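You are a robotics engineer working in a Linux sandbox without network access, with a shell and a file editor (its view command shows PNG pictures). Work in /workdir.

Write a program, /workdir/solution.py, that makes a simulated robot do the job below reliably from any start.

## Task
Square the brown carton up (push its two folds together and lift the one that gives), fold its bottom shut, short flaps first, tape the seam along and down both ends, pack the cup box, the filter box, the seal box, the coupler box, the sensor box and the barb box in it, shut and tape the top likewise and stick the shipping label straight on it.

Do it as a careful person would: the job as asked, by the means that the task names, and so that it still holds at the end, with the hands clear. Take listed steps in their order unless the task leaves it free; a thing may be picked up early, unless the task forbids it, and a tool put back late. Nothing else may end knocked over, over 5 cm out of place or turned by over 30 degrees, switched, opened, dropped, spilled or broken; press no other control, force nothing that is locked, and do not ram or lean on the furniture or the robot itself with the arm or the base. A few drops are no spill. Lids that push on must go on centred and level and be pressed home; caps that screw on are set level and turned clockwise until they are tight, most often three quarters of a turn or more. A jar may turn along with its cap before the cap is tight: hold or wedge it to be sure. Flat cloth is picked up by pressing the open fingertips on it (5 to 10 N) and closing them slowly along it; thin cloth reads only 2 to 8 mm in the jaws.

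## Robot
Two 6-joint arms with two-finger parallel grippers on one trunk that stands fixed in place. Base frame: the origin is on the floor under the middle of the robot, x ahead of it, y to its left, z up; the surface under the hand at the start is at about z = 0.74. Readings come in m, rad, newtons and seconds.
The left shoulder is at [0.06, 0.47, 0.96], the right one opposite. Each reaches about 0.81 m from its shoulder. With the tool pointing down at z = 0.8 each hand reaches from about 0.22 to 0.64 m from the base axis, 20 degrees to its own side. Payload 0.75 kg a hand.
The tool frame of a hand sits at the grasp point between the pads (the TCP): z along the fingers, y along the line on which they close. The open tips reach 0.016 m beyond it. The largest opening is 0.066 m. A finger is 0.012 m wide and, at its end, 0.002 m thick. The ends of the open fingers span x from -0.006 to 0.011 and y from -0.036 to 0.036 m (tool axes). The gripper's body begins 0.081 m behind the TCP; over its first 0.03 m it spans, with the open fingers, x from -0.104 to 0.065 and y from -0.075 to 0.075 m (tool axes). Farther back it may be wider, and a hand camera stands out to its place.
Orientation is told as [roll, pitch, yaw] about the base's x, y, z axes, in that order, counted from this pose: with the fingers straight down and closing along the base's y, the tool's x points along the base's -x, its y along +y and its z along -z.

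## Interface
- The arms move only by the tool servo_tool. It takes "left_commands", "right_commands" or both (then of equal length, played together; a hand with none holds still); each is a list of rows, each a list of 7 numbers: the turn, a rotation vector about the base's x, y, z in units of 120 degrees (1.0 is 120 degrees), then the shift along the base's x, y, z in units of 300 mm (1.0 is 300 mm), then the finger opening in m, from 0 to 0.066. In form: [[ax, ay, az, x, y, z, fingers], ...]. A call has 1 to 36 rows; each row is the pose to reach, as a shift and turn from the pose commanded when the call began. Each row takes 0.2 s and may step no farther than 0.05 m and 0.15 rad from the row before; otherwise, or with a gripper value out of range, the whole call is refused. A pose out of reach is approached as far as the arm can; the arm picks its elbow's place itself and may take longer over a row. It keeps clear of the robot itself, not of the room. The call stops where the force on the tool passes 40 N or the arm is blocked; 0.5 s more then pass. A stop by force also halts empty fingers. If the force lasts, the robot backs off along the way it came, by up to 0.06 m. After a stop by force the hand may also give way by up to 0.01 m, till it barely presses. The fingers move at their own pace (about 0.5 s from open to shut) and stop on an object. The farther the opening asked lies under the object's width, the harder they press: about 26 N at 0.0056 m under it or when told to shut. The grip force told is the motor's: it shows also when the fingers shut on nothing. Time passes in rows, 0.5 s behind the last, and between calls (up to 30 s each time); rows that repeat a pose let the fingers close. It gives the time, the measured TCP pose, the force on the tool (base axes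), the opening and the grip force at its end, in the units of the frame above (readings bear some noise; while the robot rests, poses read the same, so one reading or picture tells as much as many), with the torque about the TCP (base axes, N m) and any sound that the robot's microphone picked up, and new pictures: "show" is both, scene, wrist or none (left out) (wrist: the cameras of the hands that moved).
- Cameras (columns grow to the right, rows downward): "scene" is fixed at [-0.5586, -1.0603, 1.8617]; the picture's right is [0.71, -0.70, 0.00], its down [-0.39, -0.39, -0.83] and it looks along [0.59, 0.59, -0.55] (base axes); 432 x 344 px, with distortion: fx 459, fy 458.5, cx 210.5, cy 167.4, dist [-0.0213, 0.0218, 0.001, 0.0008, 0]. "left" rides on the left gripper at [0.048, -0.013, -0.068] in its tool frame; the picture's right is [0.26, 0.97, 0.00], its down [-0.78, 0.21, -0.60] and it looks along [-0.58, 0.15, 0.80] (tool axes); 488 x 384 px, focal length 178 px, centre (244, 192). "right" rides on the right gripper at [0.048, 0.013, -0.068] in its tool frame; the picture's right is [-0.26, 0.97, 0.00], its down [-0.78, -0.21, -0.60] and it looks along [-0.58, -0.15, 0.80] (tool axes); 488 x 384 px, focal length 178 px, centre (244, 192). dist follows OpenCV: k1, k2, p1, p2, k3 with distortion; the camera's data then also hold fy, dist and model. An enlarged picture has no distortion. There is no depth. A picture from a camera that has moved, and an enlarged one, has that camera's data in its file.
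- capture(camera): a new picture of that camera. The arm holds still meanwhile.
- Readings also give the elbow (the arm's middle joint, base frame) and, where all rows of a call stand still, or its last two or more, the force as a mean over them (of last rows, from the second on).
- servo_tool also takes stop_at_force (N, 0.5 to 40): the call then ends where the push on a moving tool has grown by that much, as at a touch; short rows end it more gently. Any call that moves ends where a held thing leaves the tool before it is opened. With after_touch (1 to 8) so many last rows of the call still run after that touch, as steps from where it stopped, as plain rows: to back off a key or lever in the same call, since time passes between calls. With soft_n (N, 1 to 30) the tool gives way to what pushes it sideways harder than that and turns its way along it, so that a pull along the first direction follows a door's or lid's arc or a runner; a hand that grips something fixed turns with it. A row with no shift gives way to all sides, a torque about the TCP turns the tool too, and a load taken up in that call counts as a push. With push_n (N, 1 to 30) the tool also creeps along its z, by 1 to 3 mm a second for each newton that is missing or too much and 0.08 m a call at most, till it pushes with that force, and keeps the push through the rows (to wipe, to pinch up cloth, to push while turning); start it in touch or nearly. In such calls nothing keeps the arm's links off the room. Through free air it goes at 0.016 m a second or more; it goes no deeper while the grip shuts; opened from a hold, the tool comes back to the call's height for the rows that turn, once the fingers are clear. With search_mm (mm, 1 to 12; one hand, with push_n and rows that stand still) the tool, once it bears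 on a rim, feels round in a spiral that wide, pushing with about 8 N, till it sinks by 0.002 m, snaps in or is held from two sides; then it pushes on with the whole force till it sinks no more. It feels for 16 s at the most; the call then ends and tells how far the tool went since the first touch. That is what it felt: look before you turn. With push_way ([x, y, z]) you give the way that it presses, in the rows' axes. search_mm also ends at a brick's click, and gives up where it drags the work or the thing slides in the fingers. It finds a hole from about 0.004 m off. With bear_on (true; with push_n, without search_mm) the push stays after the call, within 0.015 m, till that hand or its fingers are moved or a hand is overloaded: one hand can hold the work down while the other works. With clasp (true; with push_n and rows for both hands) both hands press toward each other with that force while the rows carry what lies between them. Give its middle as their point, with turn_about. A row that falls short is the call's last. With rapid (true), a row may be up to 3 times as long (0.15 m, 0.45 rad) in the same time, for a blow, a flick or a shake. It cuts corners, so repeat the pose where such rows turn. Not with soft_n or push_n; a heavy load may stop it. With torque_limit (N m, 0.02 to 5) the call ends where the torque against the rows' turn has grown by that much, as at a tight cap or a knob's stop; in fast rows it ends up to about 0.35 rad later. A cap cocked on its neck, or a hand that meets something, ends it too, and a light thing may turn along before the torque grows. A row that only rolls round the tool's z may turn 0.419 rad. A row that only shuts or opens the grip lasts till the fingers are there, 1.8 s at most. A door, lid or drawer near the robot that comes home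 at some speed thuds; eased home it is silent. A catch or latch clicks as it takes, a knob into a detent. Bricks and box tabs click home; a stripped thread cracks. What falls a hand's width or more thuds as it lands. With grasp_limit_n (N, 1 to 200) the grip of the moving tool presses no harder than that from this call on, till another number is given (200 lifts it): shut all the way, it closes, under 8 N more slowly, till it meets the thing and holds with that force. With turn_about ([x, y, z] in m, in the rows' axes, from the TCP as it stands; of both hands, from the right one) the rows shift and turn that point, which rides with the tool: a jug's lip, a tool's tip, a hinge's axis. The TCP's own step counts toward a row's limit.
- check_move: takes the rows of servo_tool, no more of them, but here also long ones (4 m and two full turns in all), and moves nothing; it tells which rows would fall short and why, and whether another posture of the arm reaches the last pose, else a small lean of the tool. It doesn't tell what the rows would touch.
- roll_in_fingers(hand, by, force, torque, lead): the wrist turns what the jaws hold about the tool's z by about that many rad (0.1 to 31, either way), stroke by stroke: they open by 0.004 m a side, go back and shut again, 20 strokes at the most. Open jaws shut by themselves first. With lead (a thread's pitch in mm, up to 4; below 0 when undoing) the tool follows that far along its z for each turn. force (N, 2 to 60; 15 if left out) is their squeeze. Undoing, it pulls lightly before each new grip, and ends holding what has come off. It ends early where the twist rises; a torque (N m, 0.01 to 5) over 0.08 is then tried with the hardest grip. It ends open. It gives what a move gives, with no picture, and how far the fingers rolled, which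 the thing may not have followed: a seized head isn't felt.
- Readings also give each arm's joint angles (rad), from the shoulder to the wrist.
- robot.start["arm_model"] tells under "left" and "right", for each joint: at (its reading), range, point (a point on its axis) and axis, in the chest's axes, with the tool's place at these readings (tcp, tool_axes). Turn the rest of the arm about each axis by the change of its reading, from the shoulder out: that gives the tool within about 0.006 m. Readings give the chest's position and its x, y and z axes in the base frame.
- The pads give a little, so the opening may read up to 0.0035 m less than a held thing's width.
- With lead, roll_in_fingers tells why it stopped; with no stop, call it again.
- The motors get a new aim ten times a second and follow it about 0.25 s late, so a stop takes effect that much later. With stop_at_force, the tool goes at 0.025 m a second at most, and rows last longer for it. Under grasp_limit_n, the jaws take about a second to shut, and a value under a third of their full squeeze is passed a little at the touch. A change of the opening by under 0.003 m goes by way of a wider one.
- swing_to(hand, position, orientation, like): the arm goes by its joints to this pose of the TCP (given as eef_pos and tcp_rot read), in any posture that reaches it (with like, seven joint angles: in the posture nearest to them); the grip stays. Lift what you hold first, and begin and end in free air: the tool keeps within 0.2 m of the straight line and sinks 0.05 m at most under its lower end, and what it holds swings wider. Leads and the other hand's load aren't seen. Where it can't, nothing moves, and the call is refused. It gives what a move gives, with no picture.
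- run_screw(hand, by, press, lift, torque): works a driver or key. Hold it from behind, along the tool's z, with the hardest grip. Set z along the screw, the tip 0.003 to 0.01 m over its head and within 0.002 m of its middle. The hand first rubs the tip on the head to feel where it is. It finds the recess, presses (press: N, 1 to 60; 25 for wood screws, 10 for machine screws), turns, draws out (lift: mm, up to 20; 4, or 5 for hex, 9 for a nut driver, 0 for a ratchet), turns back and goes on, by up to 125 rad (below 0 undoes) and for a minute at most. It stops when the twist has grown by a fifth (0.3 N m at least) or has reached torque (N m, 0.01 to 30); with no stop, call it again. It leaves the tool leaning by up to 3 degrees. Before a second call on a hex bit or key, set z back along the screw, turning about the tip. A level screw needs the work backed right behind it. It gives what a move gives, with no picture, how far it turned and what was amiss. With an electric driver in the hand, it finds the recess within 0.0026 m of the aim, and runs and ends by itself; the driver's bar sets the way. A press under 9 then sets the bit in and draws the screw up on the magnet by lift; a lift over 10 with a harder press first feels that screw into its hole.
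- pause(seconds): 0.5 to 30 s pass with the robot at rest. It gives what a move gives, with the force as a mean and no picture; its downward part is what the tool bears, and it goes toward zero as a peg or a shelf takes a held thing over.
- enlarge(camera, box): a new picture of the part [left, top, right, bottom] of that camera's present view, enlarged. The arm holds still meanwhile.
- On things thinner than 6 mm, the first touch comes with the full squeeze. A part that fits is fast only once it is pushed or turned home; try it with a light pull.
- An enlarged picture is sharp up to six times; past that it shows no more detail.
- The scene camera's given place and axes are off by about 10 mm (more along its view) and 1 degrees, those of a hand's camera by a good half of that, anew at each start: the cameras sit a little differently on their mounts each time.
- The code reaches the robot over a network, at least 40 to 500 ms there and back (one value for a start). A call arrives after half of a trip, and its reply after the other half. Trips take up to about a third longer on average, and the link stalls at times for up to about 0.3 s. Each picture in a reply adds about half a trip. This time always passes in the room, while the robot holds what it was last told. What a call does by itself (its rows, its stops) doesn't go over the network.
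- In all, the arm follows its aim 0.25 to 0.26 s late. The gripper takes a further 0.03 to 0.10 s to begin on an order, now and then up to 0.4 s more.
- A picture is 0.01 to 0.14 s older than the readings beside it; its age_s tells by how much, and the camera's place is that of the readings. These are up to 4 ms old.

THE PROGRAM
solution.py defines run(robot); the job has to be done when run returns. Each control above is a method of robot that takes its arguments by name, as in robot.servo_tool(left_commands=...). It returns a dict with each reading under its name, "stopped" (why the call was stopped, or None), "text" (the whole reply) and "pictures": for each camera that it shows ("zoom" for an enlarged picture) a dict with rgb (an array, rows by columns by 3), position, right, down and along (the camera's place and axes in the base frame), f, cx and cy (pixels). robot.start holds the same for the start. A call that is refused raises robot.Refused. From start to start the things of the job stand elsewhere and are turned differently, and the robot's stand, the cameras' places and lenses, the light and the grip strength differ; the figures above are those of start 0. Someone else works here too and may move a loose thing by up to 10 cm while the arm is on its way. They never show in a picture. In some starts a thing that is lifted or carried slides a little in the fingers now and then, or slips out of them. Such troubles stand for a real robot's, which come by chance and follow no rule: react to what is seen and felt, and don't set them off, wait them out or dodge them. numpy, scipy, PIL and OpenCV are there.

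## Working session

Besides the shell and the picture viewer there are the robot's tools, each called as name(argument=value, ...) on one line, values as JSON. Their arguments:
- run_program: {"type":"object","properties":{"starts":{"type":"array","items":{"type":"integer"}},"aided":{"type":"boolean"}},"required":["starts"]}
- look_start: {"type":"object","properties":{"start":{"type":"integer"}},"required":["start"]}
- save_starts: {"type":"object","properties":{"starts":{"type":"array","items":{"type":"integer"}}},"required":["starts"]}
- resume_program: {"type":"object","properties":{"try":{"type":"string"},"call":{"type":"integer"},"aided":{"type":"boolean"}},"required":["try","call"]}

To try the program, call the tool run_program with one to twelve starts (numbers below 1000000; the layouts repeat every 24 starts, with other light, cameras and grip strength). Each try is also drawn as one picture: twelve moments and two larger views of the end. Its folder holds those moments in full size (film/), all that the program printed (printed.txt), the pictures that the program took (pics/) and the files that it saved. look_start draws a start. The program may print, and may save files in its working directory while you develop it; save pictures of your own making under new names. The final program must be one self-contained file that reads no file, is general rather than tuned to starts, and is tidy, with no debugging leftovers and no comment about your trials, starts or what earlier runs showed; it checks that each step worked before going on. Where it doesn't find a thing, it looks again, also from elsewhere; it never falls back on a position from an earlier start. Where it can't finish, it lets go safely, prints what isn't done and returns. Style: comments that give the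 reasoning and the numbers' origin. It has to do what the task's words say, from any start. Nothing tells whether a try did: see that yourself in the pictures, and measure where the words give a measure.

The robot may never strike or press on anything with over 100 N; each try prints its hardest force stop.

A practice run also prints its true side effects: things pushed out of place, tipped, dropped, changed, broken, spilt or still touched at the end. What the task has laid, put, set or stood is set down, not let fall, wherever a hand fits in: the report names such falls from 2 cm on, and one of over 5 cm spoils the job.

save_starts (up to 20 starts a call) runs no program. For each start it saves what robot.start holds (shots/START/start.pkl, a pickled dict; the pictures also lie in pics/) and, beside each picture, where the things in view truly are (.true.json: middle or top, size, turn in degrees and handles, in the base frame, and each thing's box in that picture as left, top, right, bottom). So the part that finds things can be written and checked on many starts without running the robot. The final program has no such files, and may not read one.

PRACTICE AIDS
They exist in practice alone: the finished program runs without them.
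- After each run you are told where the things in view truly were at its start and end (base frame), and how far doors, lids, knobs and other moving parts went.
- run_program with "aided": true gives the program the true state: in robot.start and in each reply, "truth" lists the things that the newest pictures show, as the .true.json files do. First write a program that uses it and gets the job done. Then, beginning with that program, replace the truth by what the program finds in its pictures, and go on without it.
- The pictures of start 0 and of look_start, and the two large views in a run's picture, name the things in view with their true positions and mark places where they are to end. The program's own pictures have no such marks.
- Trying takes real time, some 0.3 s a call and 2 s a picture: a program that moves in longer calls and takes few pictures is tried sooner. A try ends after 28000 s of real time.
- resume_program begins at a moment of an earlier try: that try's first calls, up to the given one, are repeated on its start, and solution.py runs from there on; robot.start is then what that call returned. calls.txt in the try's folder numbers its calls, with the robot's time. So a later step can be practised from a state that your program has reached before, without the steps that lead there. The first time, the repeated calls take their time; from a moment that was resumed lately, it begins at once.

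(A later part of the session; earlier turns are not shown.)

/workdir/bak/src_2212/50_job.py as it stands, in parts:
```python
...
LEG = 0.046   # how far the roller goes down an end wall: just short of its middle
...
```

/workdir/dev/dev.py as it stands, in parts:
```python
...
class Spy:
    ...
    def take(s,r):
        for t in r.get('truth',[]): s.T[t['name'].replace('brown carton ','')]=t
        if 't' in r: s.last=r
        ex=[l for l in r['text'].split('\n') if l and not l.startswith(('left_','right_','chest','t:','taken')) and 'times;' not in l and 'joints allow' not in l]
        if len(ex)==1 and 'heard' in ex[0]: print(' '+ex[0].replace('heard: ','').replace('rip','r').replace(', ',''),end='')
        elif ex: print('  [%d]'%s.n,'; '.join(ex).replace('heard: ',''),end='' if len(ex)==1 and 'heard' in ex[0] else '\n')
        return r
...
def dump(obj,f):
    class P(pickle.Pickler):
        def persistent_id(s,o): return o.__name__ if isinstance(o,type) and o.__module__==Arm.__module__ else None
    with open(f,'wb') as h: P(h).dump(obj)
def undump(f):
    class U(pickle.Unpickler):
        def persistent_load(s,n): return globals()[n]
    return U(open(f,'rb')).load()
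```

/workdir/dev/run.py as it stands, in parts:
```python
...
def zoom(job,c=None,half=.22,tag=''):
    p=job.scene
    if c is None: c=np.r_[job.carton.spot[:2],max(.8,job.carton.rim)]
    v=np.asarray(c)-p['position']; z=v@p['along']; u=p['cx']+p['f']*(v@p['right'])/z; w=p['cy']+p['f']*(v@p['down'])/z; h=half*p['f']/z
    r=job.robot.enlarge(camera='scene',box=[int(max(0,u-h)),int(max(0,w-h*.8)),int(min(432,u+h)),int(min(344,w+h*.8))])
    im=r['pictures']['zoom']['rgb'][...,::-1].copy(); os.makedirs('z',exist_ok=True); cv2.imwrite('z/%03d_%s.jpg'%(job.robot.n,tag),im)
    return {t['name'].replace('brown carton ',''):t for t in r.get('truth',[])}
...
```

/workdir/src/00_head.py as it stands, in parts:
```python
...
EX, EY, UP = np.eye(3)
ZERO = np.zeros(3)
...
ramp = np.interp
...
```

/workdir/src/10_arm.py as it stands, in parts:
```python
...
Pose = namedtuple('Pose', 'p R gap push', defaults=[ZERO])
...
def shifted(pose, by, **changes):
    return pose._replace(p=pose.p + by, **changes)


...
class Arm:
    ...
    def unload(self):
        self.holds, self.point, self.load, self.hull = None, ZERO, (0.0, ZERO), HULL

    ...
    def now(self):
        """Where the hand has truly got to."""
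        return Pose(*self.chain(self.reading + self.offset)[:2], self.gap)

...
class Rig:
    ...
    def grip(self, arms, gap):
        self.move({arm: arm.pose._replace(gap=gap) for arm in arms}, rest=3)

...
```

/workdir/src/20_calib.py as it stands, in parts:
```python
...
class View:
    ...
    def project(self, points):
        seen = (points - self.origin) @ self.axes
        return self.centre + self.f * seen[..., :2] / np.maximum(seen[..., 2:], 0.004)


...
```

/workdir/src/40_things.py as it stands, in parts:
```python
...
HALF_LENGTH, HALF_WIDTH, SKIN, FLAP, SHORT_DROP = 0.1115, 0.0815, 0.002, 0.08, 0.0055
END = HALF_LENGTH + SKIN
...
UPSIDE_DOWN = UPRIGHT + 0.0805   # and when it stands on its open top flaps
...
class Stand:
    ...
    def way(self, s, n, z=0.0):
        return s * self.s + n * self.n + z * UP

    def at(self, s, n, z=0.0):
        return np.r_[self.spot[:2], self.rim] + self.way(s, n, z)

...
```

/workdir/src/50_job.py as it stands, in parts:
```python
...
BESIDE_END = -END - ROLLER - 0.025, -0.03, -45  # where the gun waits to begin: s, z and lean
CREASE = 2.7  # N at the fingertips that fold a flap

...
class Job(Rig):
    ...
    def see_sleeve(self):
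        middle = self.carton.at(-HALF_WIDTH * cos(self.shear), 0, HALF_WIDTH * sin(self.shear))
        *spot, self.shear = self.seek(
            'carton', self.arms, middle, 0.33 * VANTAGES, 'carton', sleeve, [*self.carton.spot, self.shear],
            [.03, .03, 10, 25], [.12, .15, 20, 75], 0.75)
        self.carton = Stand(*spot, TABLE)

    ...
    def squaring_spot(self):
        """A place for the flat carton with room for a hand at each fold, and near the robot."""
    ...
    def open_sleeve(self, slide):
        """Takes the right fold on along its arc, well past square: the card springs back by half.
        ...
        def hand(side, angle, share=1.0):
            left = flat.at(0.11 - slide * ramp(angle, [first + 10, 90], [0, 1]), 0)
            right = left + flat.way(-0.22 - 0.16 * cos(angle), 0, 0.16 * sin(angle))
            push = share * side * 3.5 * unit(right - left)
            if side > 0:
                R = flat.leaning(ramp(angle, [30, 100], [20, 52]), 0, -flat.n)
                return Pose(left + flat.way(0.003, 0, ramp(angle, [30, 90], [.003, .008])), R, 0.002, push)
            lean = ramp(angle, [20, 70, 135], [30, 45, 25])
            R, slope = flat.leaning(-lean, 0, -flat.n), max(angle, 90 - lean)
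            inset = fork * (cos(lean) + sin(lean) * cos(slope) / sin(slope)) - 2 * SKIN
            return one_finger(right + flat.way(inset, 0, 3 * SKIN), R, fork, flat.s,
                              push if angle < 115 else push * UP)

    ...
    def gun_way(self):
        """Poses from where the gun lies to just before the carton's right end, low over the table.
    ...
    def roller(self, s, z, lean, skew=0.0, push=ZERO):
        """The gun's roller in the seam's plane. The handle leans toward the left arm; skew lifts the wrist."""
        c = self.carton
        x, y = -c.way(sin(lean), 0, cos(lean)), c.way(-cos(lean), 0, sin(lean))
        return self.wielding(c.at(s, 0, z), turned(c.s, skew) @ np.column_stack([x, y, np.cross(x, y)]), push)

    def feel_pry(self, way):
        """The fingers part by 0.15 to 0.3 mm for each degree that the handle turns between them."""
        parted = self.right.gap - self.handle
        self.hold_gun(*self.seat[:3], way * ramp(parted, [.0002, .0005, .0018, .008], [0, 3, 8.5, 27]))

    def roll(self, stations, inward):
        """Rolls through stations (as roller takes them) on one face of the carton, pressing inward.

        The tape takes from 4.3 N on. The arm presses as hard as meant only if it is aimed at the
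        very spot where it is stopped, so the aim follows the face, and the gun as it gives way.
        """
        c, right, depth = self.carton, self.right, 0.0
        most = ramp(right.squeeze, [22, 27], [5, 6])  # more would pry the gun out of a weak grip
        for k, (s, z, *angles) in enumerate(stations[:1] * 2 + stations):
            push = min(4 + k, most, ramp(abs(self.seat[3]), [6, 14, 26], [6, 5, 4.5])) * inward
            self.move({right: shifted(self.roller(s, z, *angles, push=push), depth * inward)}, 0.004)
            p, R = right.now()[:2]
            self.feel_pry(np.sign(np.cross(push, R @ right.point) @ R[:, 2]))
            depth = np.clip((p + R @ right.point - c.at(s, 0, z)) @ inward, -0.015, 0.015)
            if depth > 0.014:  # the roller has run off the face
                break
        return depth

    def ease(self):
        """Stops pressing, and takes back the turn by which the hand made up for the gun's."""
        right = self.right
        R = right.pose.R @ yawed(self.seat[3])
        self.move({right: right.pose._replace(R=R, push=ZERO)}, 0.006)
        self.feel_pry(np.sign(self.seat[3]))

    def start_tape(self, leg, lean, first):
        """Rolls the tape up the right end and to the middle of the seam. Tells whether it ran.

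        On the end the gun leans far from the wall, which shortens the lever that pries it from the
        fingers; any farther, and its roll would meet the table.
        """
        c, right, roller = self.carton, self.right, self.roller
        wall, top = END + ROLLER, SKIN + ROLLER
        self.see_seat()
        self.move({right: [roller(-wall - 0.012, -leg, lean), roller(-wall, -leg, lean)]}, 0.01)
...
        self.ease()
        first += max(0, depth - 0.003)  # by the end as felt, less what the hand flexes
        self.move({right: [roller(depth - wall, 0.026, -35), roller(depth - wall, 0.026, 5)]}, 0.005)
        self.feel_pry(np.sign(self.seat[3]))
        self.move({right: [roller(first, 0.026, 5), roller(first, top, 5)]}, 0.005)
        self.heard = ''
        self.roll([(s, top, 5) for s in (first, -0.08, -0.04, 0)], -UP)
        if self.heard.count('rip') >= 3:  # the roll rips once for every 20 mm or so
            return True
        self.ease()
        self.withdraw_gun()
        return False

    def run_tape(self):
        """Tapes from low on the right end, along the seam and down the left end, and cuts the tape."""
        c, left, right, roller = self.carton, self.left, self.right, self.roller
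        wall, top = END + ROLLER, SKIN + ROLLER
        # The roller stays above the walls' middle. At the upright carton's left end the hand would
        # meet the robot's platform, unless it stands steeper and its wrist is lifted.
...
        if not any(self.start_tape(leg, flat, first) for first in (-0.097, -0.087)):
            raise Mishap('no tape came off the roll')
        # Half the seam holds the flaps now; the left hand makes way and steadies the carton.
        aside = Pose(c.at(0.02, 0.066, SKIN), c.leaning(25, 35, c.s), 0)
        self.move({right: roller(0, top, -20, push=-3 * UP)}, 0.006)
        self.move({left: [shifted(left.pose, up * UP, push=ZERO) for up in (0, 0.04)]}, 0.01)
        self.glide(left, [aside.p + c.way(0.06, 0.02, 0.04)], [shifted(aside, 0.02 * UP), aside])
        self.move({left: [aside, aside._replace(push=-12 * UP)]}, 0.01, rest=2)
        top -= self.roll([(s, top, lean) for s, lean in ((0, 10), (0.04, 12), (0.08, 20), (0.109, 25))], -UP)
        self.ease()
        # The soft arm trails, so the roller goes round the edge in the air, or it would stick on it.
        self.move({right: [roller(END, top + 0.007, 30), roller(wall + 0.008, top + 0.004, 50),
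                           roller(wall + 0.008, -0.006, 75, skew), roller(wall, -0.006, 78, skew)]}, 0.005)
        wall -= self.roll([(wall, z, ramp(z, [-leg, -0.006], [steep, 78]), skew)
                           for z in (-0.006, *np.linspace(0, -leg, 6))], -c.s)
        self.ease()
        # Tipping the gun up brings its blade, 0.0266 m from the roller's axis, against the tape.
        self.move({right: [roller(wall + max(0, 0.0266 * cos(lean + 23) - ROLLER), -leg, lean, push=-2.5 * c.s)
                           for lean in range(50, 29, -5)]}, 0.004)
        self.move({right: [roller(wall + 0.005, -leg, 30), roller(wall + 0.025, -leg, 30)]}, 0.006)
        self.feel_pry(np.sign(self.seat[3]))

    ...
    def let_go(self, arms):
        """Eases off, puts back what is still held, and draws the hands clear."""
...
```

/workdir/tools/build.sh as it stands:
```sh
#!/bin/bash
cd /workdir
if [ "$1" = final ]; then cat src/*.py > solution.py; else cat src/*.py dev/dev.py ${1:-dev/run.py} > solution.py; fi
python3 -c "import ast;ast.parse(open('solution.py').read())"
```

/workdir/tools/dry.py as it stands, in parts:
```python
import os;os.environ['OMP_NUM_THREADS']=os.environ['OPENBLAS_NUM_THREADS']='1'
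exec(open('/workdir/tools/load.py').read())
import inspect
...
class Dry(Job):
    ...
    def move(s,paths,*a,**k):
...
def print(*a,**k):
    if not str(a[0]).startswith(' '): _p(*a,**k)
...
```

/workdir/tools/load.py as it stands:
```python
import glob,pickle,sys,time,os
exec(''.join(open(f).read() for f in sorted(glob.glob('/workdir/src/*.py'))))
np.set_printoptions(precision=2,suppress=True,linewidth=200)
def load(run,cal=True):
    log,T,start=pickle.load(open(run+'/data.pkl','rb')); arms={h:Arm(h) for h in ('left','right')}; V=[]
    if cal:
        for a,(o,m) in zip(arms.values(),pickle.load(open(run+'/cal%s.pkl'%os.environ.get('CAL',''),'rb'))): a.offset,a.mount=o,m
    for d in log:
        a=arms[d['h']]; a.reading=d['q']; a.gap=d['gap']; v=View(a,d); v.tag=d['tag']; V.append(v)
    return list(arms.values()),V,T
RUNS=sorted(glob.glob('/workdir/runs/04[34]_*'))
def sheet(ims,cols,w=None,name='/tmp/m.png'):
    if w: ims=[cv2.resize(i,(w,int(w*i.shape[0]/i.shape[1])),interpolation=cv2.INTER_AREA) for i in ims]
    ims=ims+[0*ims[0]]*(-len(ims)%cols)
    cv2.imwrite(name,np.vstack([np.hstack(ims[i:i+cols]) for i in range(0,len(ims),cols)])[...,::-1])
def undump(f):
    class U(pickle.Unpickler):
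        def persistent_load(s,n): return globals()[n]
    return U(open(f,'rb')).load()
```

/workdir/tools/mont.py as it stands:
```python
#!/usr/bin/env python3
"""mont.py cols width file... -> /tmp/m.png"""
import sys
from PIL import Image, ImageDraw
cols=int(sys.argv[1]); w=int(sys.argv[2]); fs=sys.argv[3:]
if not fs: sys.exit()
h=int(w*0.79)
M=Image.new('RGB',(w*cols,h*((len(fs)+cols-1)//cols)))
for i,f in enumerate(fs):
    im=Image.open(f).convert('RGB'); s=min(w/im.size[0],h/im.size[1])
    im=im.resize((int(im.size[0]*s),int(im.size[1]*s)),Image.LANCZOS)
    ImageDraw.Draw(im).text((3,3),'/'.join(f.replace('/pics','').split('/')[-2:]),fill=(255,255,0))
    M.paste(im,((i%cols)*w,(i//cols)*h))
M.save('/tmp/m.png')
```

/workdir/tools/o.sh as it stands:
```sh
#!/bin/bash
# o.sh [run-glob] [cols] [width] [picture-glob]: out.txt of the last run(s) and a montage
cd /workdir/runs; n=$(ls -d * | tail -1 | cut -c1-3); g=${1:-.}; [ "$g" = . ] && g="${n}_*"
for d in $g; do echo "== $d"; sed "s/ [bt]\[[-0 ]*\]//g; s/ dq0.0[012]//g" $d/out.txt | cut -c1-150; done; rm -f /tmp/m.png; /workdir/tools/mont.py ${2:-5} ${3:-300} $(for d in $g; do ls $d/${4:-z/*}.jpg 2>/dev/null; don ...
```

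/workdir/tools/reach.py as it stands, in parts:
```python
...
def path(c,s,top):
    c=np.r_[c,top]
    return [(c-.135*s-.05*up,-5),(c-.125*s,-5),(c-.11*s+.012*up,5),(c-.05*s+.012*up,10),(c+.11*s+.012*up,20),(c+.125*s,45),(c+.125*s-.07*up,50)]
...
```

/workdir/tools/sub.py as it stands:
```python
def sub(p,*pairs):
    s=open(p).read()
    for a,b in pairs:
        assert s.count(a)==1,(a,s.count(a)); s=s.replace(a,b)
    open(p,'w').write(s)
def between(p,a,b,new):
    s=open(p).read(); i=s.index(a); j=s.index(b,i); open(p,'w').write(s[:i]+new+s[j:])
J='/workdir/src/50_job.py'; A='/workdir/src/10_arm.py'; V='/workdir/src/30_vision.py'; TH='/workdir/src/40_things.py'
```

```bash
cd /workdir; sed -i "s/('left_','right_','chest','t:','taken')/('left_','right_','chest','t:','taken','stops so far')/" dev/dev.py; cat > tools/legs.py <<'E'
# legs.py runs... : the ends of the carton, rectified (1 px = 0.5 mm; lines every 16 mm)
import sys
exec(open('/workdir/tools/load.py').read())
ims=[]
for r in sys.argv[1:]:
  for f in sorted(glob.glob('/workdir/runs/%s/v/t*_seam.pkl'%r)):
    view,c=undump(f); side=view.arm.side
    d=np.arange(-.04,.08,.0005); n=np.arange(-.045,.045,.0005)
    P=np.array([c.at(side*(END+min(x,0)),0,SKIN-max(x,0)) for x in d])[:,None]+n[None,:,None]*c.n
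    uv=view.project(P).astype(np.float32); im=cv2.remap(view.rgb[...,::-1].copy(),uv[...,0],uv[...,1],cv2.INTER_CUBIC)
    im[84:]=cv2.convertScaleAbs(im[84:],alpha=150/np.percentile(im[84:,:,2],50))
    for k in range(5): im[84+32*k,:14]=255
    im[:10,90]=255
    cv2.putText(im,f.split('start')[1].split('/')[0]+f[-11:-9]+view.arm.name[0],(2,22),0,.5,(255,255,255)); ims.append(im)
ims+=[ims[0]*0]*(-len(ims)%8); cv2.imwrite('/tmp/m.png',np.vstack([np.hstack(ims[i:i+8]) for i in range(0,len(ims),8)]))
E
python3 tools/legs.py 079_* 074_start19 '079_*' 073_start21
```

```text
(no output)
```

View /tmp/m.png

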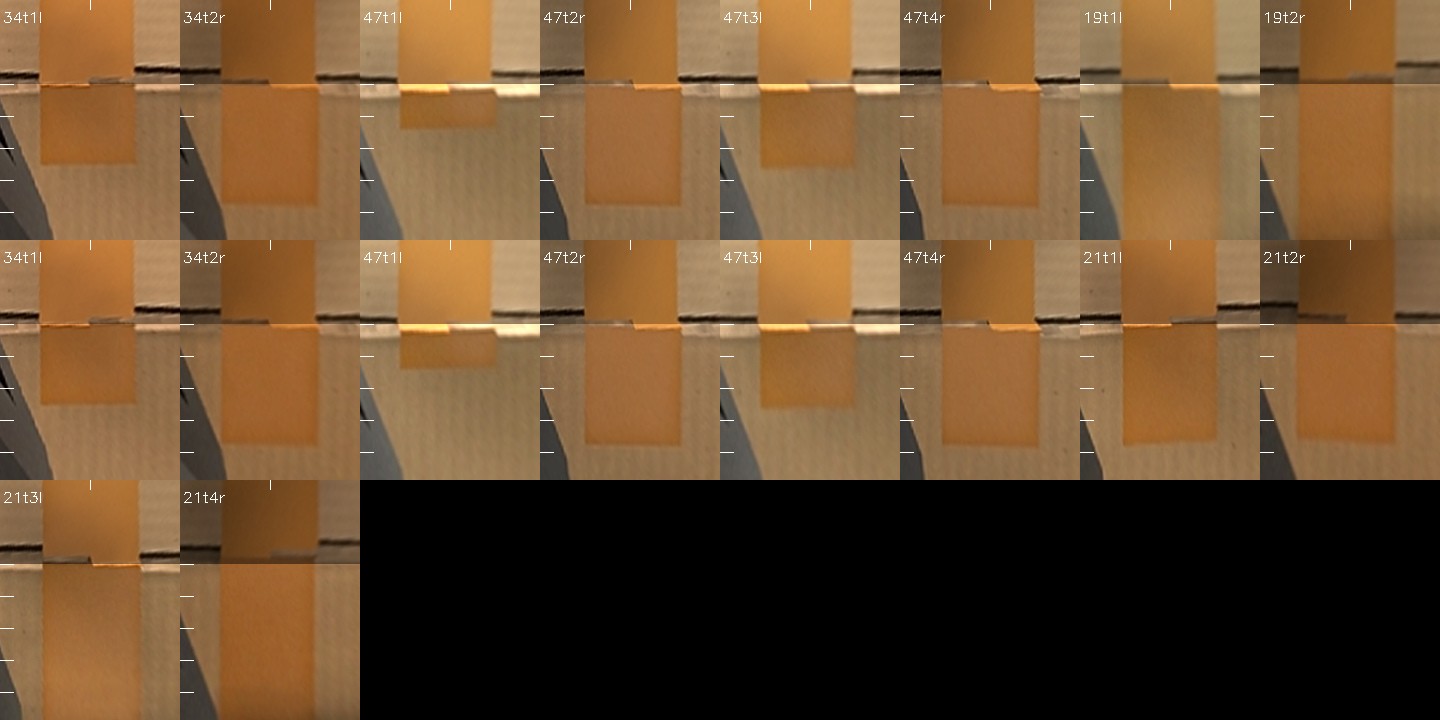

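```bash
cd /workdir; cat > /tmp/e.py <<'E'
exec(open('tools/sub.py').read())
between(J,"    def roll(self","    def ease(",'''    def roll(self, stations, inward):
        """Rolls through stations (as roller takes them) on one face of the carton, pressing inward.

        The tape takes from 4.3 N on. The arm presses as hard as meant only if it is aimed at the
        very spot where it is stopped, so the aim follows the face, and the gun as it gives way.
        Returns how much farther in the face was felt than it was seen.
        """
        c, right, depth, lag = self.carton, self.right, 0.0, ZERO
        most = ramp(right.squeeze, [22, 27], [5, 6])  # more would pry the gun out of a weak grip
        for k, (s, z, *angles) in enumerate(stations[:1] + stations + stations[-1:]):
            push = min(4 + k, most, ramp(abs(self.seat[3]), [6, 14, 26], [6, 5, 4.5])) * inward
            self.move({right: shifted(self.roller(s, z, *angles, push=push), depth * inward - lag)}, 0.004)
            p, R = right.now()[:2]
            self.feel_pry(np.sign(np.cross(push, R @ right.point) @ R[:, 2]))
            error = p + R @ right.point - c.at(s, 0, z)
            depth = np.clip(error @ inward, -0.015, 0.015)
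            lag = np.clip(lag + 0.5 * (error - depth * inward), -0.008, 0.008)
            if depth > 0.014:  # the roller has run off the face
                break
        return depth

''')
sub(J,("def start_tape(self, leg, lean, first):","def start_tape(self, lean, first):"),
("""        self.move({right: [roller(-wall - 0.012, -leg, lean), roller(-wall, -leg, lean)]}, 0.01)
        depth = self.roll([(-wall, z, lean) for z in (*np.linspace(-leg, -0.003, 5), -0.003, -0.003)], c.s)
""","""        self.move({right: [roller(-wall - 0.012, -LEG, lean), roller(-wall, -LEG, lean)]}, 0.01)
        depth = self.roll([(-wall, z, lean) for z in (-LEG, *np.linspace(-LEG, -0.007, 5))], c.s)
"""),
("""        # The roller stays above the walls' middle. At the upright carton's left end the hand would
        # meet the robot's platform, unless it stands steeper and its wrist is lifted.
        leg, flat, steep, skew = (0.038, -55, 68, 10) if c.rim < UPSIDE_DOWN else (0.042, -63, 78, 0)
        if not any(self.start_tape(leg, flat, first)""","""        # On the lower, upright carton the gun stands steeper on both ends: its roll would meet the table
        # at the right one, and the hand the robot's platform at the left one, where the wrist is lifted too.
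        flat, steep, skew = (-55, 64, 10) if c.rim < UPSIDE_DOWN else (-63, 78, 0)
        if not any(self.start_tape(flat, first)"""),
("""        top -= self.roll([(s, top, lean) for s, lean in ((0, 10), (0.04, 12), (0.08, 20), (0.109, 25))], -UP)
        self.ease()
""","""        depth = self.roll([(s, top, lean) for s, lean in ((0, 10), (0.04, 12), (0.08, 20), (0.102, 22))], -UP)
        top, leg = top - min(depth, 0.006), LEG + min(depth, 0.006) / 2
        self.ease()
"""),
("roller(wall + 0.008, -0.006, 75, skew), roller(wall, -0.006, 78, skew)]","roller(wall + 0.008, -0.008, 75, skew), roller(wall, -0.01, 78, skew)]"),
("""        wall -= self.roll([(wall, z, ramp(z, [-leg, -0.006], [steep, 78]), skew)
                           for z in (-0.006, *np.linspace(0, -leg, 6))], -c.s)""",
"""        wall -= self.roll([(wall, z, ramp(z, [-leg, -0.01], [steep, 78]), skew)
                           for z in (-0.01, *np.linspace(-0.01, -leg, 5))], -c.s)"""),
("CREASE = 2.7","LEG = 0.045  # how far down an end the roller goes: to the middle of the wall\nCREASE = 2.7"))
E
python3 /tmp/e.py; cat > dev/cfg.py <<'E'
plan='''
job.see_sleeve(); spot=job.squaring_spot(); print(job.carton.spot,spot,job.shear)
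job.open_sleeve(np.clip(self.carton.spot[1] - spot[1] + 0.12, 0, 0.12))
'''
fine=('open_sleeve',); chunk=5
E
tools/build.sh
```

```text
(no output)
```

resume_program(try="079_start47", call=97, aided=true)

```text
start 47: the program ran to its end; ended at 214 s after 26 calls; force stops 0; side effects: carton right is still touched; carton back is still touched; carton left is still touched; picture: runs/080_start47/film.png
truly, at the start (base frame, m): cup box middle [0.581, 0.357, 0.765], turned -172.0 degrees; brown carton inside top [0.486, -0.01, 0.823], turned -90.0 degrees; filter box middle [0.485, 0.349, 0.765], turned -179.0 degrees; seal box middle [0.588, 0.277, 0.765], turned -177.0 degrees; coupler box middle [0.492, 0.269, 0.765], turned -170.0 degrees; sensor box middle [0.594, 0.197, 0.765], turned -171.0 degrees; barb box middle [0.499, 0.189, 0.765], turned -178.0 degrees; shipping label middle [0.572, -0.53, 0.815], turned -90.0 degrees; parts board middle [0.539, 0.281, 0.744], turned -175.0 degrees; brown carton left bottom flap middle [0.444, 0.02, 0.748], turned to 0.0 degrees (shut 90.0, open 0.0); brown carton front bottom flap middle [0.44, -0.01, 0.742], turned to 0.0 degrees (shut 90.0, open 0.0); brown carton back bottom flap middle [0.44, -0.17, 0.751], turned to 0.0 degrees (shut 90.0, open 0.0); brown carton left wall middle [0.528, 0.02, 0.748], turned to 2.0 degrees (shut 90.0, open 0.0); brown carton back wall middle [0.528, -0.17, 0.751], turned to 178.0 degrees (shut 90.0, open 0.0); brown carton left top flap middle [0.613, 0.02, 0.748], turned to 0.0 degrees (shut 90.0, open 0.0); brown carton front top flap middle [0.617, -0.01, 0.742], turned to 0.0 degrees (shut 90.0, open 0.0)
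truly, at the end (base frame, m): brown carton middle [0.489, -0.101, 0.776], turned -87.0 degrees; cup box middle [0.581, 0.357, 0.765], turned -172.0 degrees; brown carton inside top [0.446, -0.078, 0.854], turned -87.0 degrees; filter box middle [0.485, 0.349, 0.765], turned -179.0 degrees; seal box middle [0.588, 0.277, 0.765], turned -177.0 degrees; coupler box middle [0.492, 0.269, 0.765], turned -170.0 degrees; sensor box middle [0.594, 0.197, 0.765], turned -171.0 degrees; barb box middle [0.499, 0.189, 0.765], turned -178.0 degrees; shipping label middle [0.572, -0.53, 0.815], turned -90.0 degrees; brown carton right wall middle [0.499, -0.259, 0.871], turned to 30.4 degrees (shut 90.0, open 0.0); brown carton left wall middle [0.486, -0.048, 0.805], turned to 30.4 degrees (shut 90.0, open 0.0); brown carton back wall middle [0.496, -0.206, 0.9], turned to 149.6 degrees (shut 90.0, open 0.0); brown carton right bottom flap middle [0.414, -0.264, 0.871], turned to -0.0 degrees (shut 90.0, open 0.0); brown carton right top flap middle [0.584, -0.254, 0.871], turned to -0.0 degrees (shut 90.0, open 0.0); brown carton left bottom flap middle [0.402, -0.053, 0.805], turned to 0.0 degrees (shut 90.0, open 0.0); brown carton back bottom flap middle [0.407, -0.211, 0.9], turned to 0.0 degrees (shut 90.0, open 0.0)
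truly, parts that move: brown carton left bottom flap turns from 90 (shut) to 0 (open) degrees: 0 at the start, 0 to 0 on the way, 0 at the end; brown carton front bottom flap turns from 90 (shut) to 0 (open) degrees: 0 at the start, 0 to 0.1 on the way, 0.1 at the end; brown carton back bottom flap turns from 90 (shut) to 0 (open) degrees: 0 at the start, 0 to 0 on the way, 0 at the end; brown carton left wall turns from 90 (shut) to 0 (open) degrees: 2 at the start, 2 to 39.7 on the way, 30.4 at the end; brown carton back wall turns from 90 (shut) to 0 (open) degrees: 178 at the start, 140.4 to 178 on the way, 149.6 at the end; brown carton left top flap turns from 90 (shut) to 0 (open) degrees: 0 at the start, 0 to 0 on the way, 0 at the end; brown carton front top flap turns from 90 (shut) to 0 (open) degrees: 0 at the start, 0 to 0 on the way, 0 at the end; brown carton back top flap turns from 90 (shut) to 0 (open) degrees: 0 at the start, 0 to 0 on the way, 0 at the end
```

```bash
cd /workdir; tools/o.sh . 5 300
```

```text
== 080_start47
resumed 97 dt -0.2 dq 0.002
[ 0.448 -0.023 91.851] [ 0.435 -0.03  90.   ] 14.910587670127828
    [102] open_sleeve:284 l 1 2 3 g2 r 1 0 2 g40 C 454 -20 742 y-88 t0 sq15
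    [104] open_sleeve:284 l 0 -1 4 g2 r 2 0 4 g40
    [106] open_sleeve:285 l 1 -1 4 g2 r 1 2 4 g40
    [108] open_sleeve:285 l 1 -0 2 g2 r 0 0 4 g40
    [110] open_sleeve:285 l 0 -1 2 g2 r -0 0 3 g40
    [112] open_sleeve:287 l -1 -6 6 g1 r -2 4 2 g40 C 454 -17 742 y-88 t0 sq26
    [114] open_sleeve:287 l 3 -1 9 g1 r -2 2 -0 g40 C 458 -38 742 y-89 t0 sq38
    [116] open_sleeve:287 l 5 -4 10 g1 r 1 -4 4 g41 C 462 -73 758 y-88 t9 sq37
    [118] open_sleeve:287 l 13 9 8 g1 r 10 -17 3 dq0.04 g41 C 471 -93 764 y-88 t12 sq38
    [120] open_sleeve:287 l 24 20 7 dq0.05 g0 r 23 -37 10 dq0.09 g44 C 483 -108 768 y-88 t14 sq40
  [121] stopped in row 5 (right hand): the arm was blocked; the commanded pose is now the measured one
    [122] open_sleeve:287 l 0 0 0 g2 r 0 0 0 g53 C 489 -101 775 y-87 t18 sq30
!! open_sleeve: stopped in row 5 (right hand): the arm was blocked; the commanded pose is now the measured one
MISHAP stopped in row 5 (right hand): the arm was blocked; the commanded pose is now the measured one
real 49s
```

View /tmp/m.png

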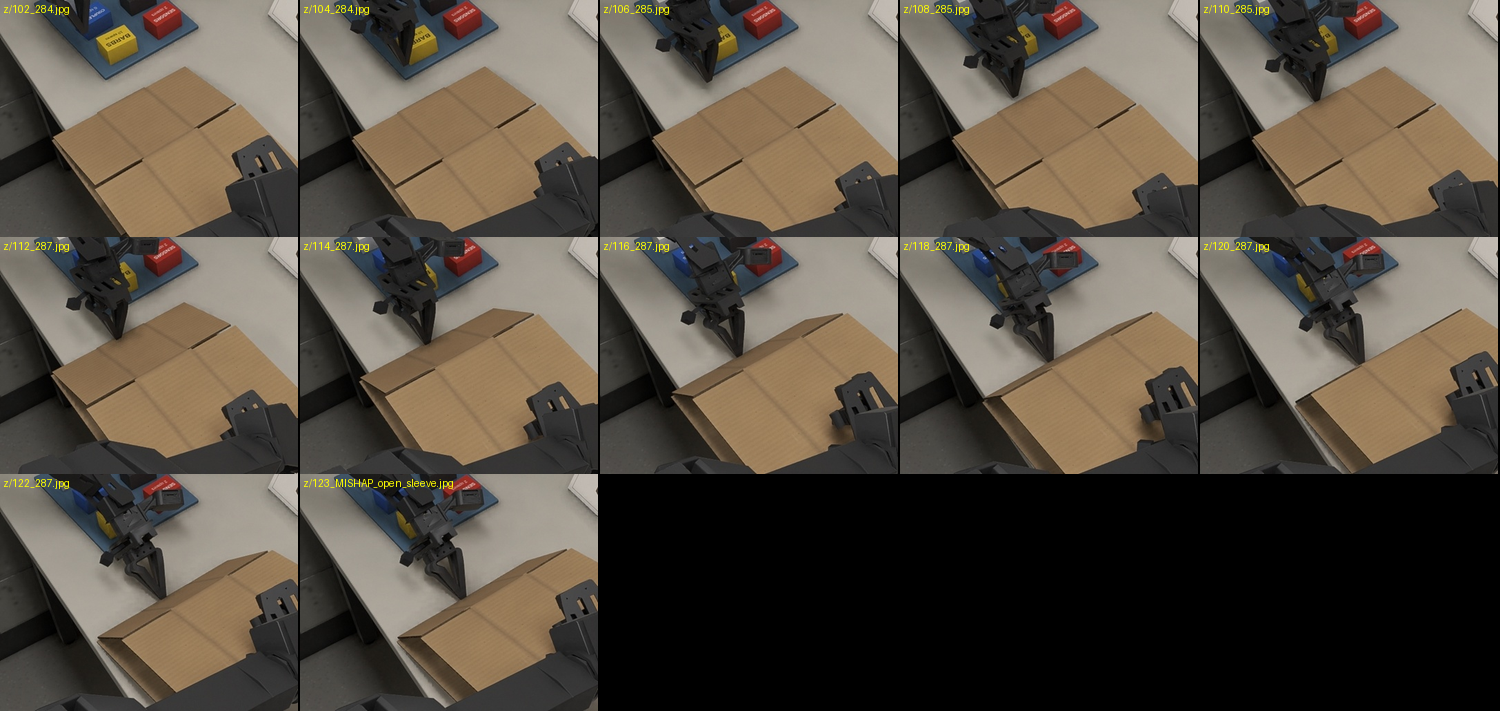

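```bash
cd /workdir; cat > /tmp/e.py <<'E'
exec(open('tools/sub.py').read())
sub(J,("ramp(angle, [first + 10, 90], [0, 1])","ramp(angle, [max(40, first + 10), 92], [0, 1])"),
("""                return Pose(left + flat.way(0.003, 0, ramp(angle, [30, 90], [.003, .008])), R, 0.002, push)
""","""                # They stay down on the table while the wall is flat enough for them to ride up it.
                height, down = ramp(angle, [30, 42, 90], [0, .004, .008]), ramp(angle, [30, 40], [3, 0])
                return Pose(left + flat.way(0.003, 0, height), R, 0.002, push - share * down * UP)
"""))
E
python3 /tmp/e.py; sed -i 's/chunk=5/chunk=8/' dev/cfg.py; tools/build.sh; python3 tools/dry.py sleeve tape roll gun ease | grep -v SWING
```

```text
square_up.crack_open:243  r gun 5 fing @8 x1
square_up.crack_open:245  r gun 5 fing @8 x1
square_up.crack_open:246  r gun -0 fing @8 x1
turn_over.carry:318  r gun 6 mount @8 x3
turn_over.carry:319  r gun 6 mount @8 x3
shut_on_gun:504  r feeder 2 fing @10 x3
release_gun:510  r feeder 2 fing @10 x3
^shut_on_gun:504  r feeder 2 fing @10 x3
^release_gun:510  r feeder 2 fing @10 x3
^start_tape:657  r poster 6 gun @10 x3
24 layouts, time 1082.0
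```

resume_program(try="079_start47", call=97, aided=true)

```text
start 47: the program ran to its end; ended at 230 s after 33 calls; force stops 0; side effects: none; picture: runs/081_start47/film.png
truly, at the start (base frame, m): cup box middle [0.581, 0.357, 0.765], turned -172.0 degrees; brown carton inside top [0.486, -0.01, 0.823], turned -90.0 degrees; filter box middle [0.485, 0.349, 0.765], turned -179.0 degrees; seal box middle [0.588, 0.277, 0.765], turned -177.0 degrees; coupler box middle [0.492, 0.269, 0.765], turned -170.0 degrees; sensor box middle [0.594, 0.197, 0.765], turned -171.0 degrees; barb box middle [0.499, 0.189, 0.765], turned -178.0 degrees; shipping label middle [0.572, -0.53, 0.815], turned -90.0 degrees; parts board middle [0.539, 0.281, 0.744], turned -175.0 degrees; brown carton left bottom flap middle [0.444, 0.02, 0.748], turned to 0.0 degrees (shut 90.0, open 0.0); brown carton front bottom flap middle [0.44, -0.01, 0.742], turned to 0.0 degrees (shut 90.0, open 0.0); brown carton back bottom flap middle [0.44, -0.17, 0.751], turned to 0.0 degrees (shut 90.0, open 0.0); brown carton left wall middle [0.528, 0.02, 0.748], turned to 2.0 degrees (shut 90.0, open 0.0); brown carton back wall middle [0.528, -0.17, 0.751], turned to 178.0 degrees (shut 90.0, open 0.0); brown carton left top flap middle [0.613, 0.02, 0.748], turned to 0.0 degrees (shut 90.0, open 0.0); brown carton front top flap middle [0.617, -0.01, 0.742], turned to 0.0 degrees (shut 90.0, open 0.0)
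truly, at the end (base frame, m): brown carton middle [0.459, -0.141, 0.742], turned -88.0 degrees; cup box middle [0.581, 0.357, 0.765], turned -172.0 degrees; brown carton inside top [0.417, -0.142, 0.823], turned -88.0 degrees; filter box middle [0.485, 0.349, 0.765], turned -179.0 degrees; seal box middle [0.588, 0.277, 0.765], turned -177.0 degrees; coupler box middle [0.492, 0.269, 0.765], turned -170.0 degrees; sensor box middle [0.594, 0.197, 0.765], turned -171.0 degrees; barb box middle [0.499, 0.189, 0.765], turned -178.0 degrees; shipping label middle [0.572, -0.53, 0.815], turned -90.0 degrees; brown carton back wall middle [0.46, -0.156, 0.905], turned to 95.6 degrees (shut 90.0, open 0.0); brown carton right wall middle [0.463, -0.261, 0.823], turned to 84.4 degrees (shut 90.0, open 0.0); brown carton back bottom flap middle [0.371, -0.159, 0.905], turned to 0.0 degrees (shut 90.0, open 0.0); brown carton back top flap middle [0.549, -0.154, 0.905], turned to 0.0 degrees (shut 90.0, open 0.0); brown carton right bottom flap middle [0.378, -0.263, 0.823], turned to -0.0 degrees (shut 90.0, open 0.0); brown carton right top flap middle [0.548, -0.258, 0.823], turned to -0.0 degrees (shut 90.0, open 0.0); parts board middle [0.539, 0.281, 0.744], turned -175.0 degrees
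truly, parts that move: brown carton left bottom flap turns from 90 (shut) to 0 (open) degrees: 0 at the start, 0 to 0 on the way, -0 at the end; brown carton front bottom flap turns from 90 (shut) to 0 (open) degrees: 0 at the start, 0 to 0.1 on the way, 0.1 at the end; brown carton back bottom flap turns from 90 (shut) to 0 (open) degrees: 0 at the start, 0 to 0 on the way, 0 at the end; brown carton left wall turns from 90 (shut) to 0 (open) degrees: 2 at the start, 2 to 123.1 on the way, 117.4 at the end; brown carton back wall turns from 90 (shut) to 0 (open) degrees: 178 at the start, 45 to 178 on the way, 95.6 at the end; brown carton left top flap turns from 90 (shut) to 0 (open) degrees: 0 at the start, 0 to 0 on the way, -0 at the end; brown carton front top flap turns from 90 (shut) to 0 (open) degrees: 0 at the start, 0 to 0 on the way, 0 at the end; brown carton right wall turns from 90 (shut) to 0 (open) degrees: 15.3 at the start, 15.3 to 135 on the way, 84.4 at the end
```

```bash
cd /workdir; tools/o.sh . 5 300
```

```text
== 081_start47
resumed 97 dt -0.2 dq 0.002
[ 0.446 -0.024 92.073] [ 0.435 -0.03  90.   ] 15.197600682658582
    [102] open_sleeve:286 l 0 -1 3 g2 r 3 -0 4 g40 C 454 -20 742 y-88 t0 sq15
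    [104] open_sleeve:287 l 0 0 1 g2 r -0 0 3 g40
    [106] open_sleeve:289 l -2 -1 -1 g1 r 0 -1 2 g41 C 453 -21 742 y-87 t0 sq34
    [108] open_sleeve:289 l 2 3 1 g1 r 1 -2 1 g42 C 458 -60 746 y-88 t2 sq58
    [110] open_sleeve:289 l 2 -1 4 g1 r 1 1 3 g40 C 459 -114 748 y-88 t3 sq84
  [111] stopped in row 8 (right hand): the held thing left the tool; the commanded pose is now the measured one
    [113] open_sleeve:289 l 2 -5 10 g2 r 0 -3 3 dq0.03 g41 C 461 -147 752 y-88 t5 sq110
    [115] open_sleeve:289 l 8 -0 10 g2 r 1 -10 1 g41 C 463 -162 756 y-90 t7 sq123
    [117] open_sleeve:290 l 1 -7 10 g2 r -3 -4 -0 dq0.03 g40 C 457 -149 742 y-88 t0 sq117
    [119] open_sleeve:290 l 1 -7 12 g2 r -3 -4 -0 g40
    [121] open_sleeve:292 r 0 -6 7 dq0.03 g40 C 460 -144 742 y-88 t0
    [123] open_sleeve:295 r -3 -2 1 g40 C 459 -141 742 y-88 t0
    [125] open_sleeve:295 r -2 -3 1 g40
    [127] open_sleeve:295 r -2 -3 1 g40
    [129] open_sleeve:295 r -3 -3 0 g40
[130] 229s open_sleeve
real 43s
```

```bash
cd /workdir/runs; grep -l "take_gun" */out.txt | sed 's/.*start//; s/\/.*//' | sort -n | uniq | tr '\n' ' '; echo; grep -E "^!!.*(slipped out|left the tool)" */out.txt | cut -c1-110 | uniq
```

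```text
0 1 2 3 4 5 6 7 8 9 10 12 13 14 15 16 17 18 19 20 21 22 23 34 47 
053_start20/out.txt:!! open_sleeve: a move was stopped: stopped in row 9 (right hand): the held thing left the
060_start8/out.txt:!! take_gun: the tape gun slipped out
067_start1/out.txt:!! put_gun_back: the tape gun slipped out
073_start15/out.txt:!! pack: the box slipped out
073_start15/out.txt:!! take_gun: the tape gun slipped out
073_start17/out.txt:!! return_gun: the tape gun slipped out
073_start17/out.txt:!! pack: the box slipped out
073_start18/out.txt:!! take_gun: the tape gun slipped out
073_start23/out.txt:!! take_gun: the tape gun slipped out
```

```bash
cd /workdir; cat >> dev/run.py <<'E'
def gun_truth(job):
    t=zoom(job,np.r_[job.gun[:2]+[.05,.05],.8],.3,'gun').get('red tape gun'); print('GUN',t and {k:t[k] for k in t if k in('centre','yaw','tilt','handles','foot_top_z')})
def drop(job,poses):
    r=job.right; job.move({r:poses},.015); job.gun[:2]=r.now().p[:2]; r.unload(); job.grip([r],.034); job.move({r:r.pose},rest=6); gun_truth(job)
    job.let_go([r]); gun_truth(job)
def gun_views(job):
    V=[job.view([job.right],np.r_[.45,-.22,.77],v)[0] for v in .33*np.array([[-.3,0,1],[-.1,.7,.8],[-.7,.3,.8]])]
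    dump((V,job.robot.T['red tape gun'],job.carton),'fallen.pkl'); os.makedirs('z',exist_ok=True)
    for i,v in enumerate(V): cv2.imwrite('z/v%d.jpg'%i,v.rgb[...,::-1].copy())
E
cat > dev/cfg.py <<'E'
import os
n=int(os.path.basename(os.getcwd())[:3])
plan='drop(job,job.gun_way()[::-1][:%d]); gun_views(job)'%{82:1,83:4,84:7,85:1,86:4}[n]
E
tools/build.sh
```

```text
(no output)
```

resume_program(try="079_start34", call=174, aided=true)

```text
start 34: the program ran to its end; ended at 431 s after 16 calls; force stops 0; side effects: carton back bottom is still touched; carton front bottom is still touched; picture: runs/082_start34/film.png
truly, at the start (base frame, m): brown carton middle [0.379, 0.09, 0.742], turned -90.0 degrees; cup box middle [0.592, 0.485, 0.765], turned -171.0 degrees; brown carton inside top [0.336, 0.09, 0.823], turned -90.0 degrees; filter box middle [0.497, 0.474, 0.765], turned -178.0 degrees; seal box middle [0.601, 0.405, 0.765], turned -176.0 degrees; coupler box middle [0.505, 0.395, 0.765], turned -169.0 degrees; sensor box middle [0.609, 0.326, 0.765], turned -170.0 degrees; barb box middle [0.514, 0.315, 0.765], turned -177.0 degrees; shipping label middle [0.422, -0.43, 0.815], turned -90.0 degrees; brown carton front bottom flap middle [0.29, 0.09, 0.742], turned to 0.0 degrees (shut 90.0, open 0.0); brown carton back bottom flap middle [0.29, -0.07, 0.751], turned to 0.0 degrees (shut 90.0, open 0.0); brown carton left bottom flap middle [0.294, 0.12, 0.748], turned to 0.0 degrees (shut 90.0, open 0.0); brown carton back wall middle [0.378, -0.07, 0.751], turned to 178.0 degrees (shut 90.0, open 0.0); brown carton left wall middle [0.378, 0.12, 0.748], turned to 2.0 degrees (shut 90.0, open 0.0); brown carton front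 top flap middle [0.467, 0.09, 0.742], turned to 0.0 degrees (shut 90.0, open 0.0); brown carton left top flap middle [0.463, 0.12, 0.748], turned to 0.0 degrees (shut 90.0, open 0.0)
truly, at the end (base frame, m): brown carton middle [0.346, -0.063, 0.869], turned -33.0 degrees; cup box middle [0.592, 0.485, 0.765], turned -171.0 degrees; brown carton inside top [0.391, 0.005, 0.911], turned -33.0 degrees; filter box middle [0.497, 0.474, 0.765], turned -178.0 degrees; seal box middle [0.601, 0.405, 0.765], turned -176.0 degrees; coupler box middle [0.505, 0.395, 0.765], turned -169.0 degrees; sensor box middle [0.609, 0.326, 0.765], turned -170.0 degrees; barb box middle [0.514, 0.315, 0.765], turned -177.0 degrees; shipping label middle [0.422, -0.43, 0.815], turned -90.0 degrees; brown carton left bottom flap middle [0.333, 0.042, 0.913], turned to 90.0 degrees (shut 90.0, open 0.0); brown carton left wall middle [0.299, 0.065, 0.869], turned to 88.6 degrees (shut 90.0, open 0.0); brown carton back bottom flap middle [0.417, 0.037, 0.917], turned to 90.3 degrees (shut 90.0, open 0.0); brown carton front bottom flap middle [0.369, -0.029, 0.917], turned to 90.3 degrees (shut 90.0, open 0.0); brown carton back wall middle [0.439, 0.071, 0.869], turned to 91.4 degrees (shut 90.0, open 0.0); brown carton left top flap middle [0.3, 0.065, 0.784], turned to 0.0 degrees (shut 90.0, open 0.0); brown carton right bottom flap middle [0.453, -0.035, 0.913], turned to 90.0 degrees (shut 90.0, open 0.0)
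truly, parts that move: brown carton front bottom flap turns from 90 (shut) to 0 (open) degrees: 0 at the start, 0 to 90.3 on the way, 90.3 at the end; brown carton back bottom flap turns from 90 (shut) to 0 (open) degrees: 0 at the start, -2 to 90.3 on the way, 90.3 at the end; brown carton left bottom flap turns from 90 (shut) to 0 (open) degrees: 0 at the start, -1.5 to 94.7 on the way, 90 at the end; brown carton back wall turns from 90 (shut) to 0 (open) degrees: 178 at the start, 45 to 178 on the way, 91.4 at the end; brown carton left wall turns from 90 (shut) to 0 (open) degrees: 2 at the start, 2 to 135 on the way, 88.6 at the end; brown carton front top flap turns from 90 (shut) to 0 (open) degrees: 0 at the start, -2 to 0.2 on the way, -1.9 at the end; brown carton left top flap turns from 90 (shut) to 0 (open) degrees: 0 at the start, 0 to 0 on the way, 0 at the end; brown carton back top flap turns from 90 (shut) to 0 (open) degrees: 0 at the start, -2.1 to 0.6 on the way, -2.1 at the end
```

resume_program(try="079_start34", call=174, aided=true)

```text
start 34: the program ran to its end; ended at 434 s after 16 calls; force stops 0; side effects: carton back bottom is still touched; carton front bottom is still touched; picture: runs/083_start34/film.png
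truly, at the start (base frame, m): brown carton middle [0.379, 0.09, 0.742], turned -90.0 degrees; cup box middle [0.592, 0.485, 0.765], turned -171.0 degrees; brown carton inside top [0.336, 0.09, 0.823], turned -90.0 degrees; filter box middle [0.497, 0.474, 0.765], turned -178.0 degrees; seal box middle [0.601, 0.405, 0.765], turned -176.0 degrees; coupler box middle [0.505, 0.395, 0.765], turned -169.0 degrees; sensor box middle [0.609, 0.326, 0.765], turned -170.0 degrees; barb box middle [0.514, 0.315, 0.765], turned -177.0 degrees; shipping label middle [0.422, -0.43, 0.815], turned -90.0 degrees; brown carton front bottom flap middle [0.29, 0.09, 0.742], turned to 0.0 degrees (shut 90.0, open 0.0); brown carton back bottom flap middle [0.29, -0.07, 0.751], turned to 0.0 degrees (shut 90.0, open 0.0); brown carton left bottom flap middle [0.294, 0.12, 0.748], turned to 0.0 degrees (shut 90.0, open 0.0); brown carton back wall middle [0.378, -0.07, 0.751], turned to 178.0 degrees (shut 90.0, open 0.0); brown carton left wall middle [0.378, 0.12, 0.748], turned to 2.0 degrees (shut 90.0, open 0.0); brown carton front top flap middle [0.467, 0.09, 0.742], turned to 0.0 degrees (shut 90.0, open 0.0); brown carton left top flap middle [0.463, 0.12, 0.748], turned to 0.0 degrees (shut 90.0, open 0.0)
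truly, at the end (base frame, m): brown carton middle [0.342, -0.064, 0.869], turned -35.0 degrees; cup box middle [0.592, 0.485, 0.765], turned -171.0 degrees; brown carton inside top [0.389, 0.003, 0.911], turned -35.0 degrees; filter box middle [0.497, 0.474, 0.765], turned -178.0 degrees; seal box middle [0.601, 0.405, 0.765], turned -176.0 degrees; coupler box middle [0.505, 0.395, 0.765], turned -169.0 degrees; sensor box middle [0.609, 0.326, 0.765], turned -170.0 degrees; barb box middle [0.514, 0.315, 0.765], turned -177.0 degrees; shipping label middle [0.422, -0.43, 0.815], turned -90.0 degrees; brown carton left bottom flap middle [0.332, 0.042, 0.913], turned to 90.0 degrees (shut 90.0, open 0.0); brown carton left wall middle [0.299, 0.066, 0.869], turned to 88.9 degrees (shut 90.0, open 0.0); brown carton back bottom flap middle [0.415, 0.035, 0.917], turned to 90.3 degrees (shut 90.0, open 0.0); brown carton front bottom flap middle [0.366, -0.031, 0.917], turned to 90.3 degrees (shut 90.0, open 0.0); brown carton back wall middle [0.438, 0.068, 0.869], turned to 91.1 degrees (shut 90.0, open 0.0); brown carton left top flap middle [0.299, 0.066, 0.784], turned to 0.0 degrees (shut 90.0, open 0.0); brown carton right bottom flap middle [0.449, -0.038, 0.913], turned to 90.0 degrees (shut 90.0, open 0.0)
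truly, parts that move: brown carton front bottom flap turns from 90 (shut) to 0 (open) degrees: 0 at the start, 0 to 90.3 on the way, 90.3 at the end; brown carton back bottom flap turns from 90 (shut) to 0 (open) degrees: 0 at the start, 0 to 90.3 on the way, 90.3 at the end; brown carton left bottom flap turns from 90 (shut) to 0 (open) degrees: 0 at the start, 0 to 90 on the way, 90 at the end; brown carton back wall turns from 90 (shut) to 0 (open) degrees: 178 at the start, 91.1 to 178 on the way, 91.1 at the end; brown carton left wall turns from 90 (shut) to 0 (open) degrees: 2 at the start, 2 to 88.9 on the way, 88.9 at the end; brown carton front top flap turns from 90 (shut) to 0 (open) degrees: 0 at the start, 0 to 0 on the way, 0 at the end; brown carton left top flap turns from 90 (shut) to 0 (open) degrees: 0 at the start, 0 to 0 on the way, 0 at the end; brown carton right bottom flap turns from 90 (shut) to 0 (open) degrees: 90 at the start, 90 to 90 on the way, 90 at the end
```

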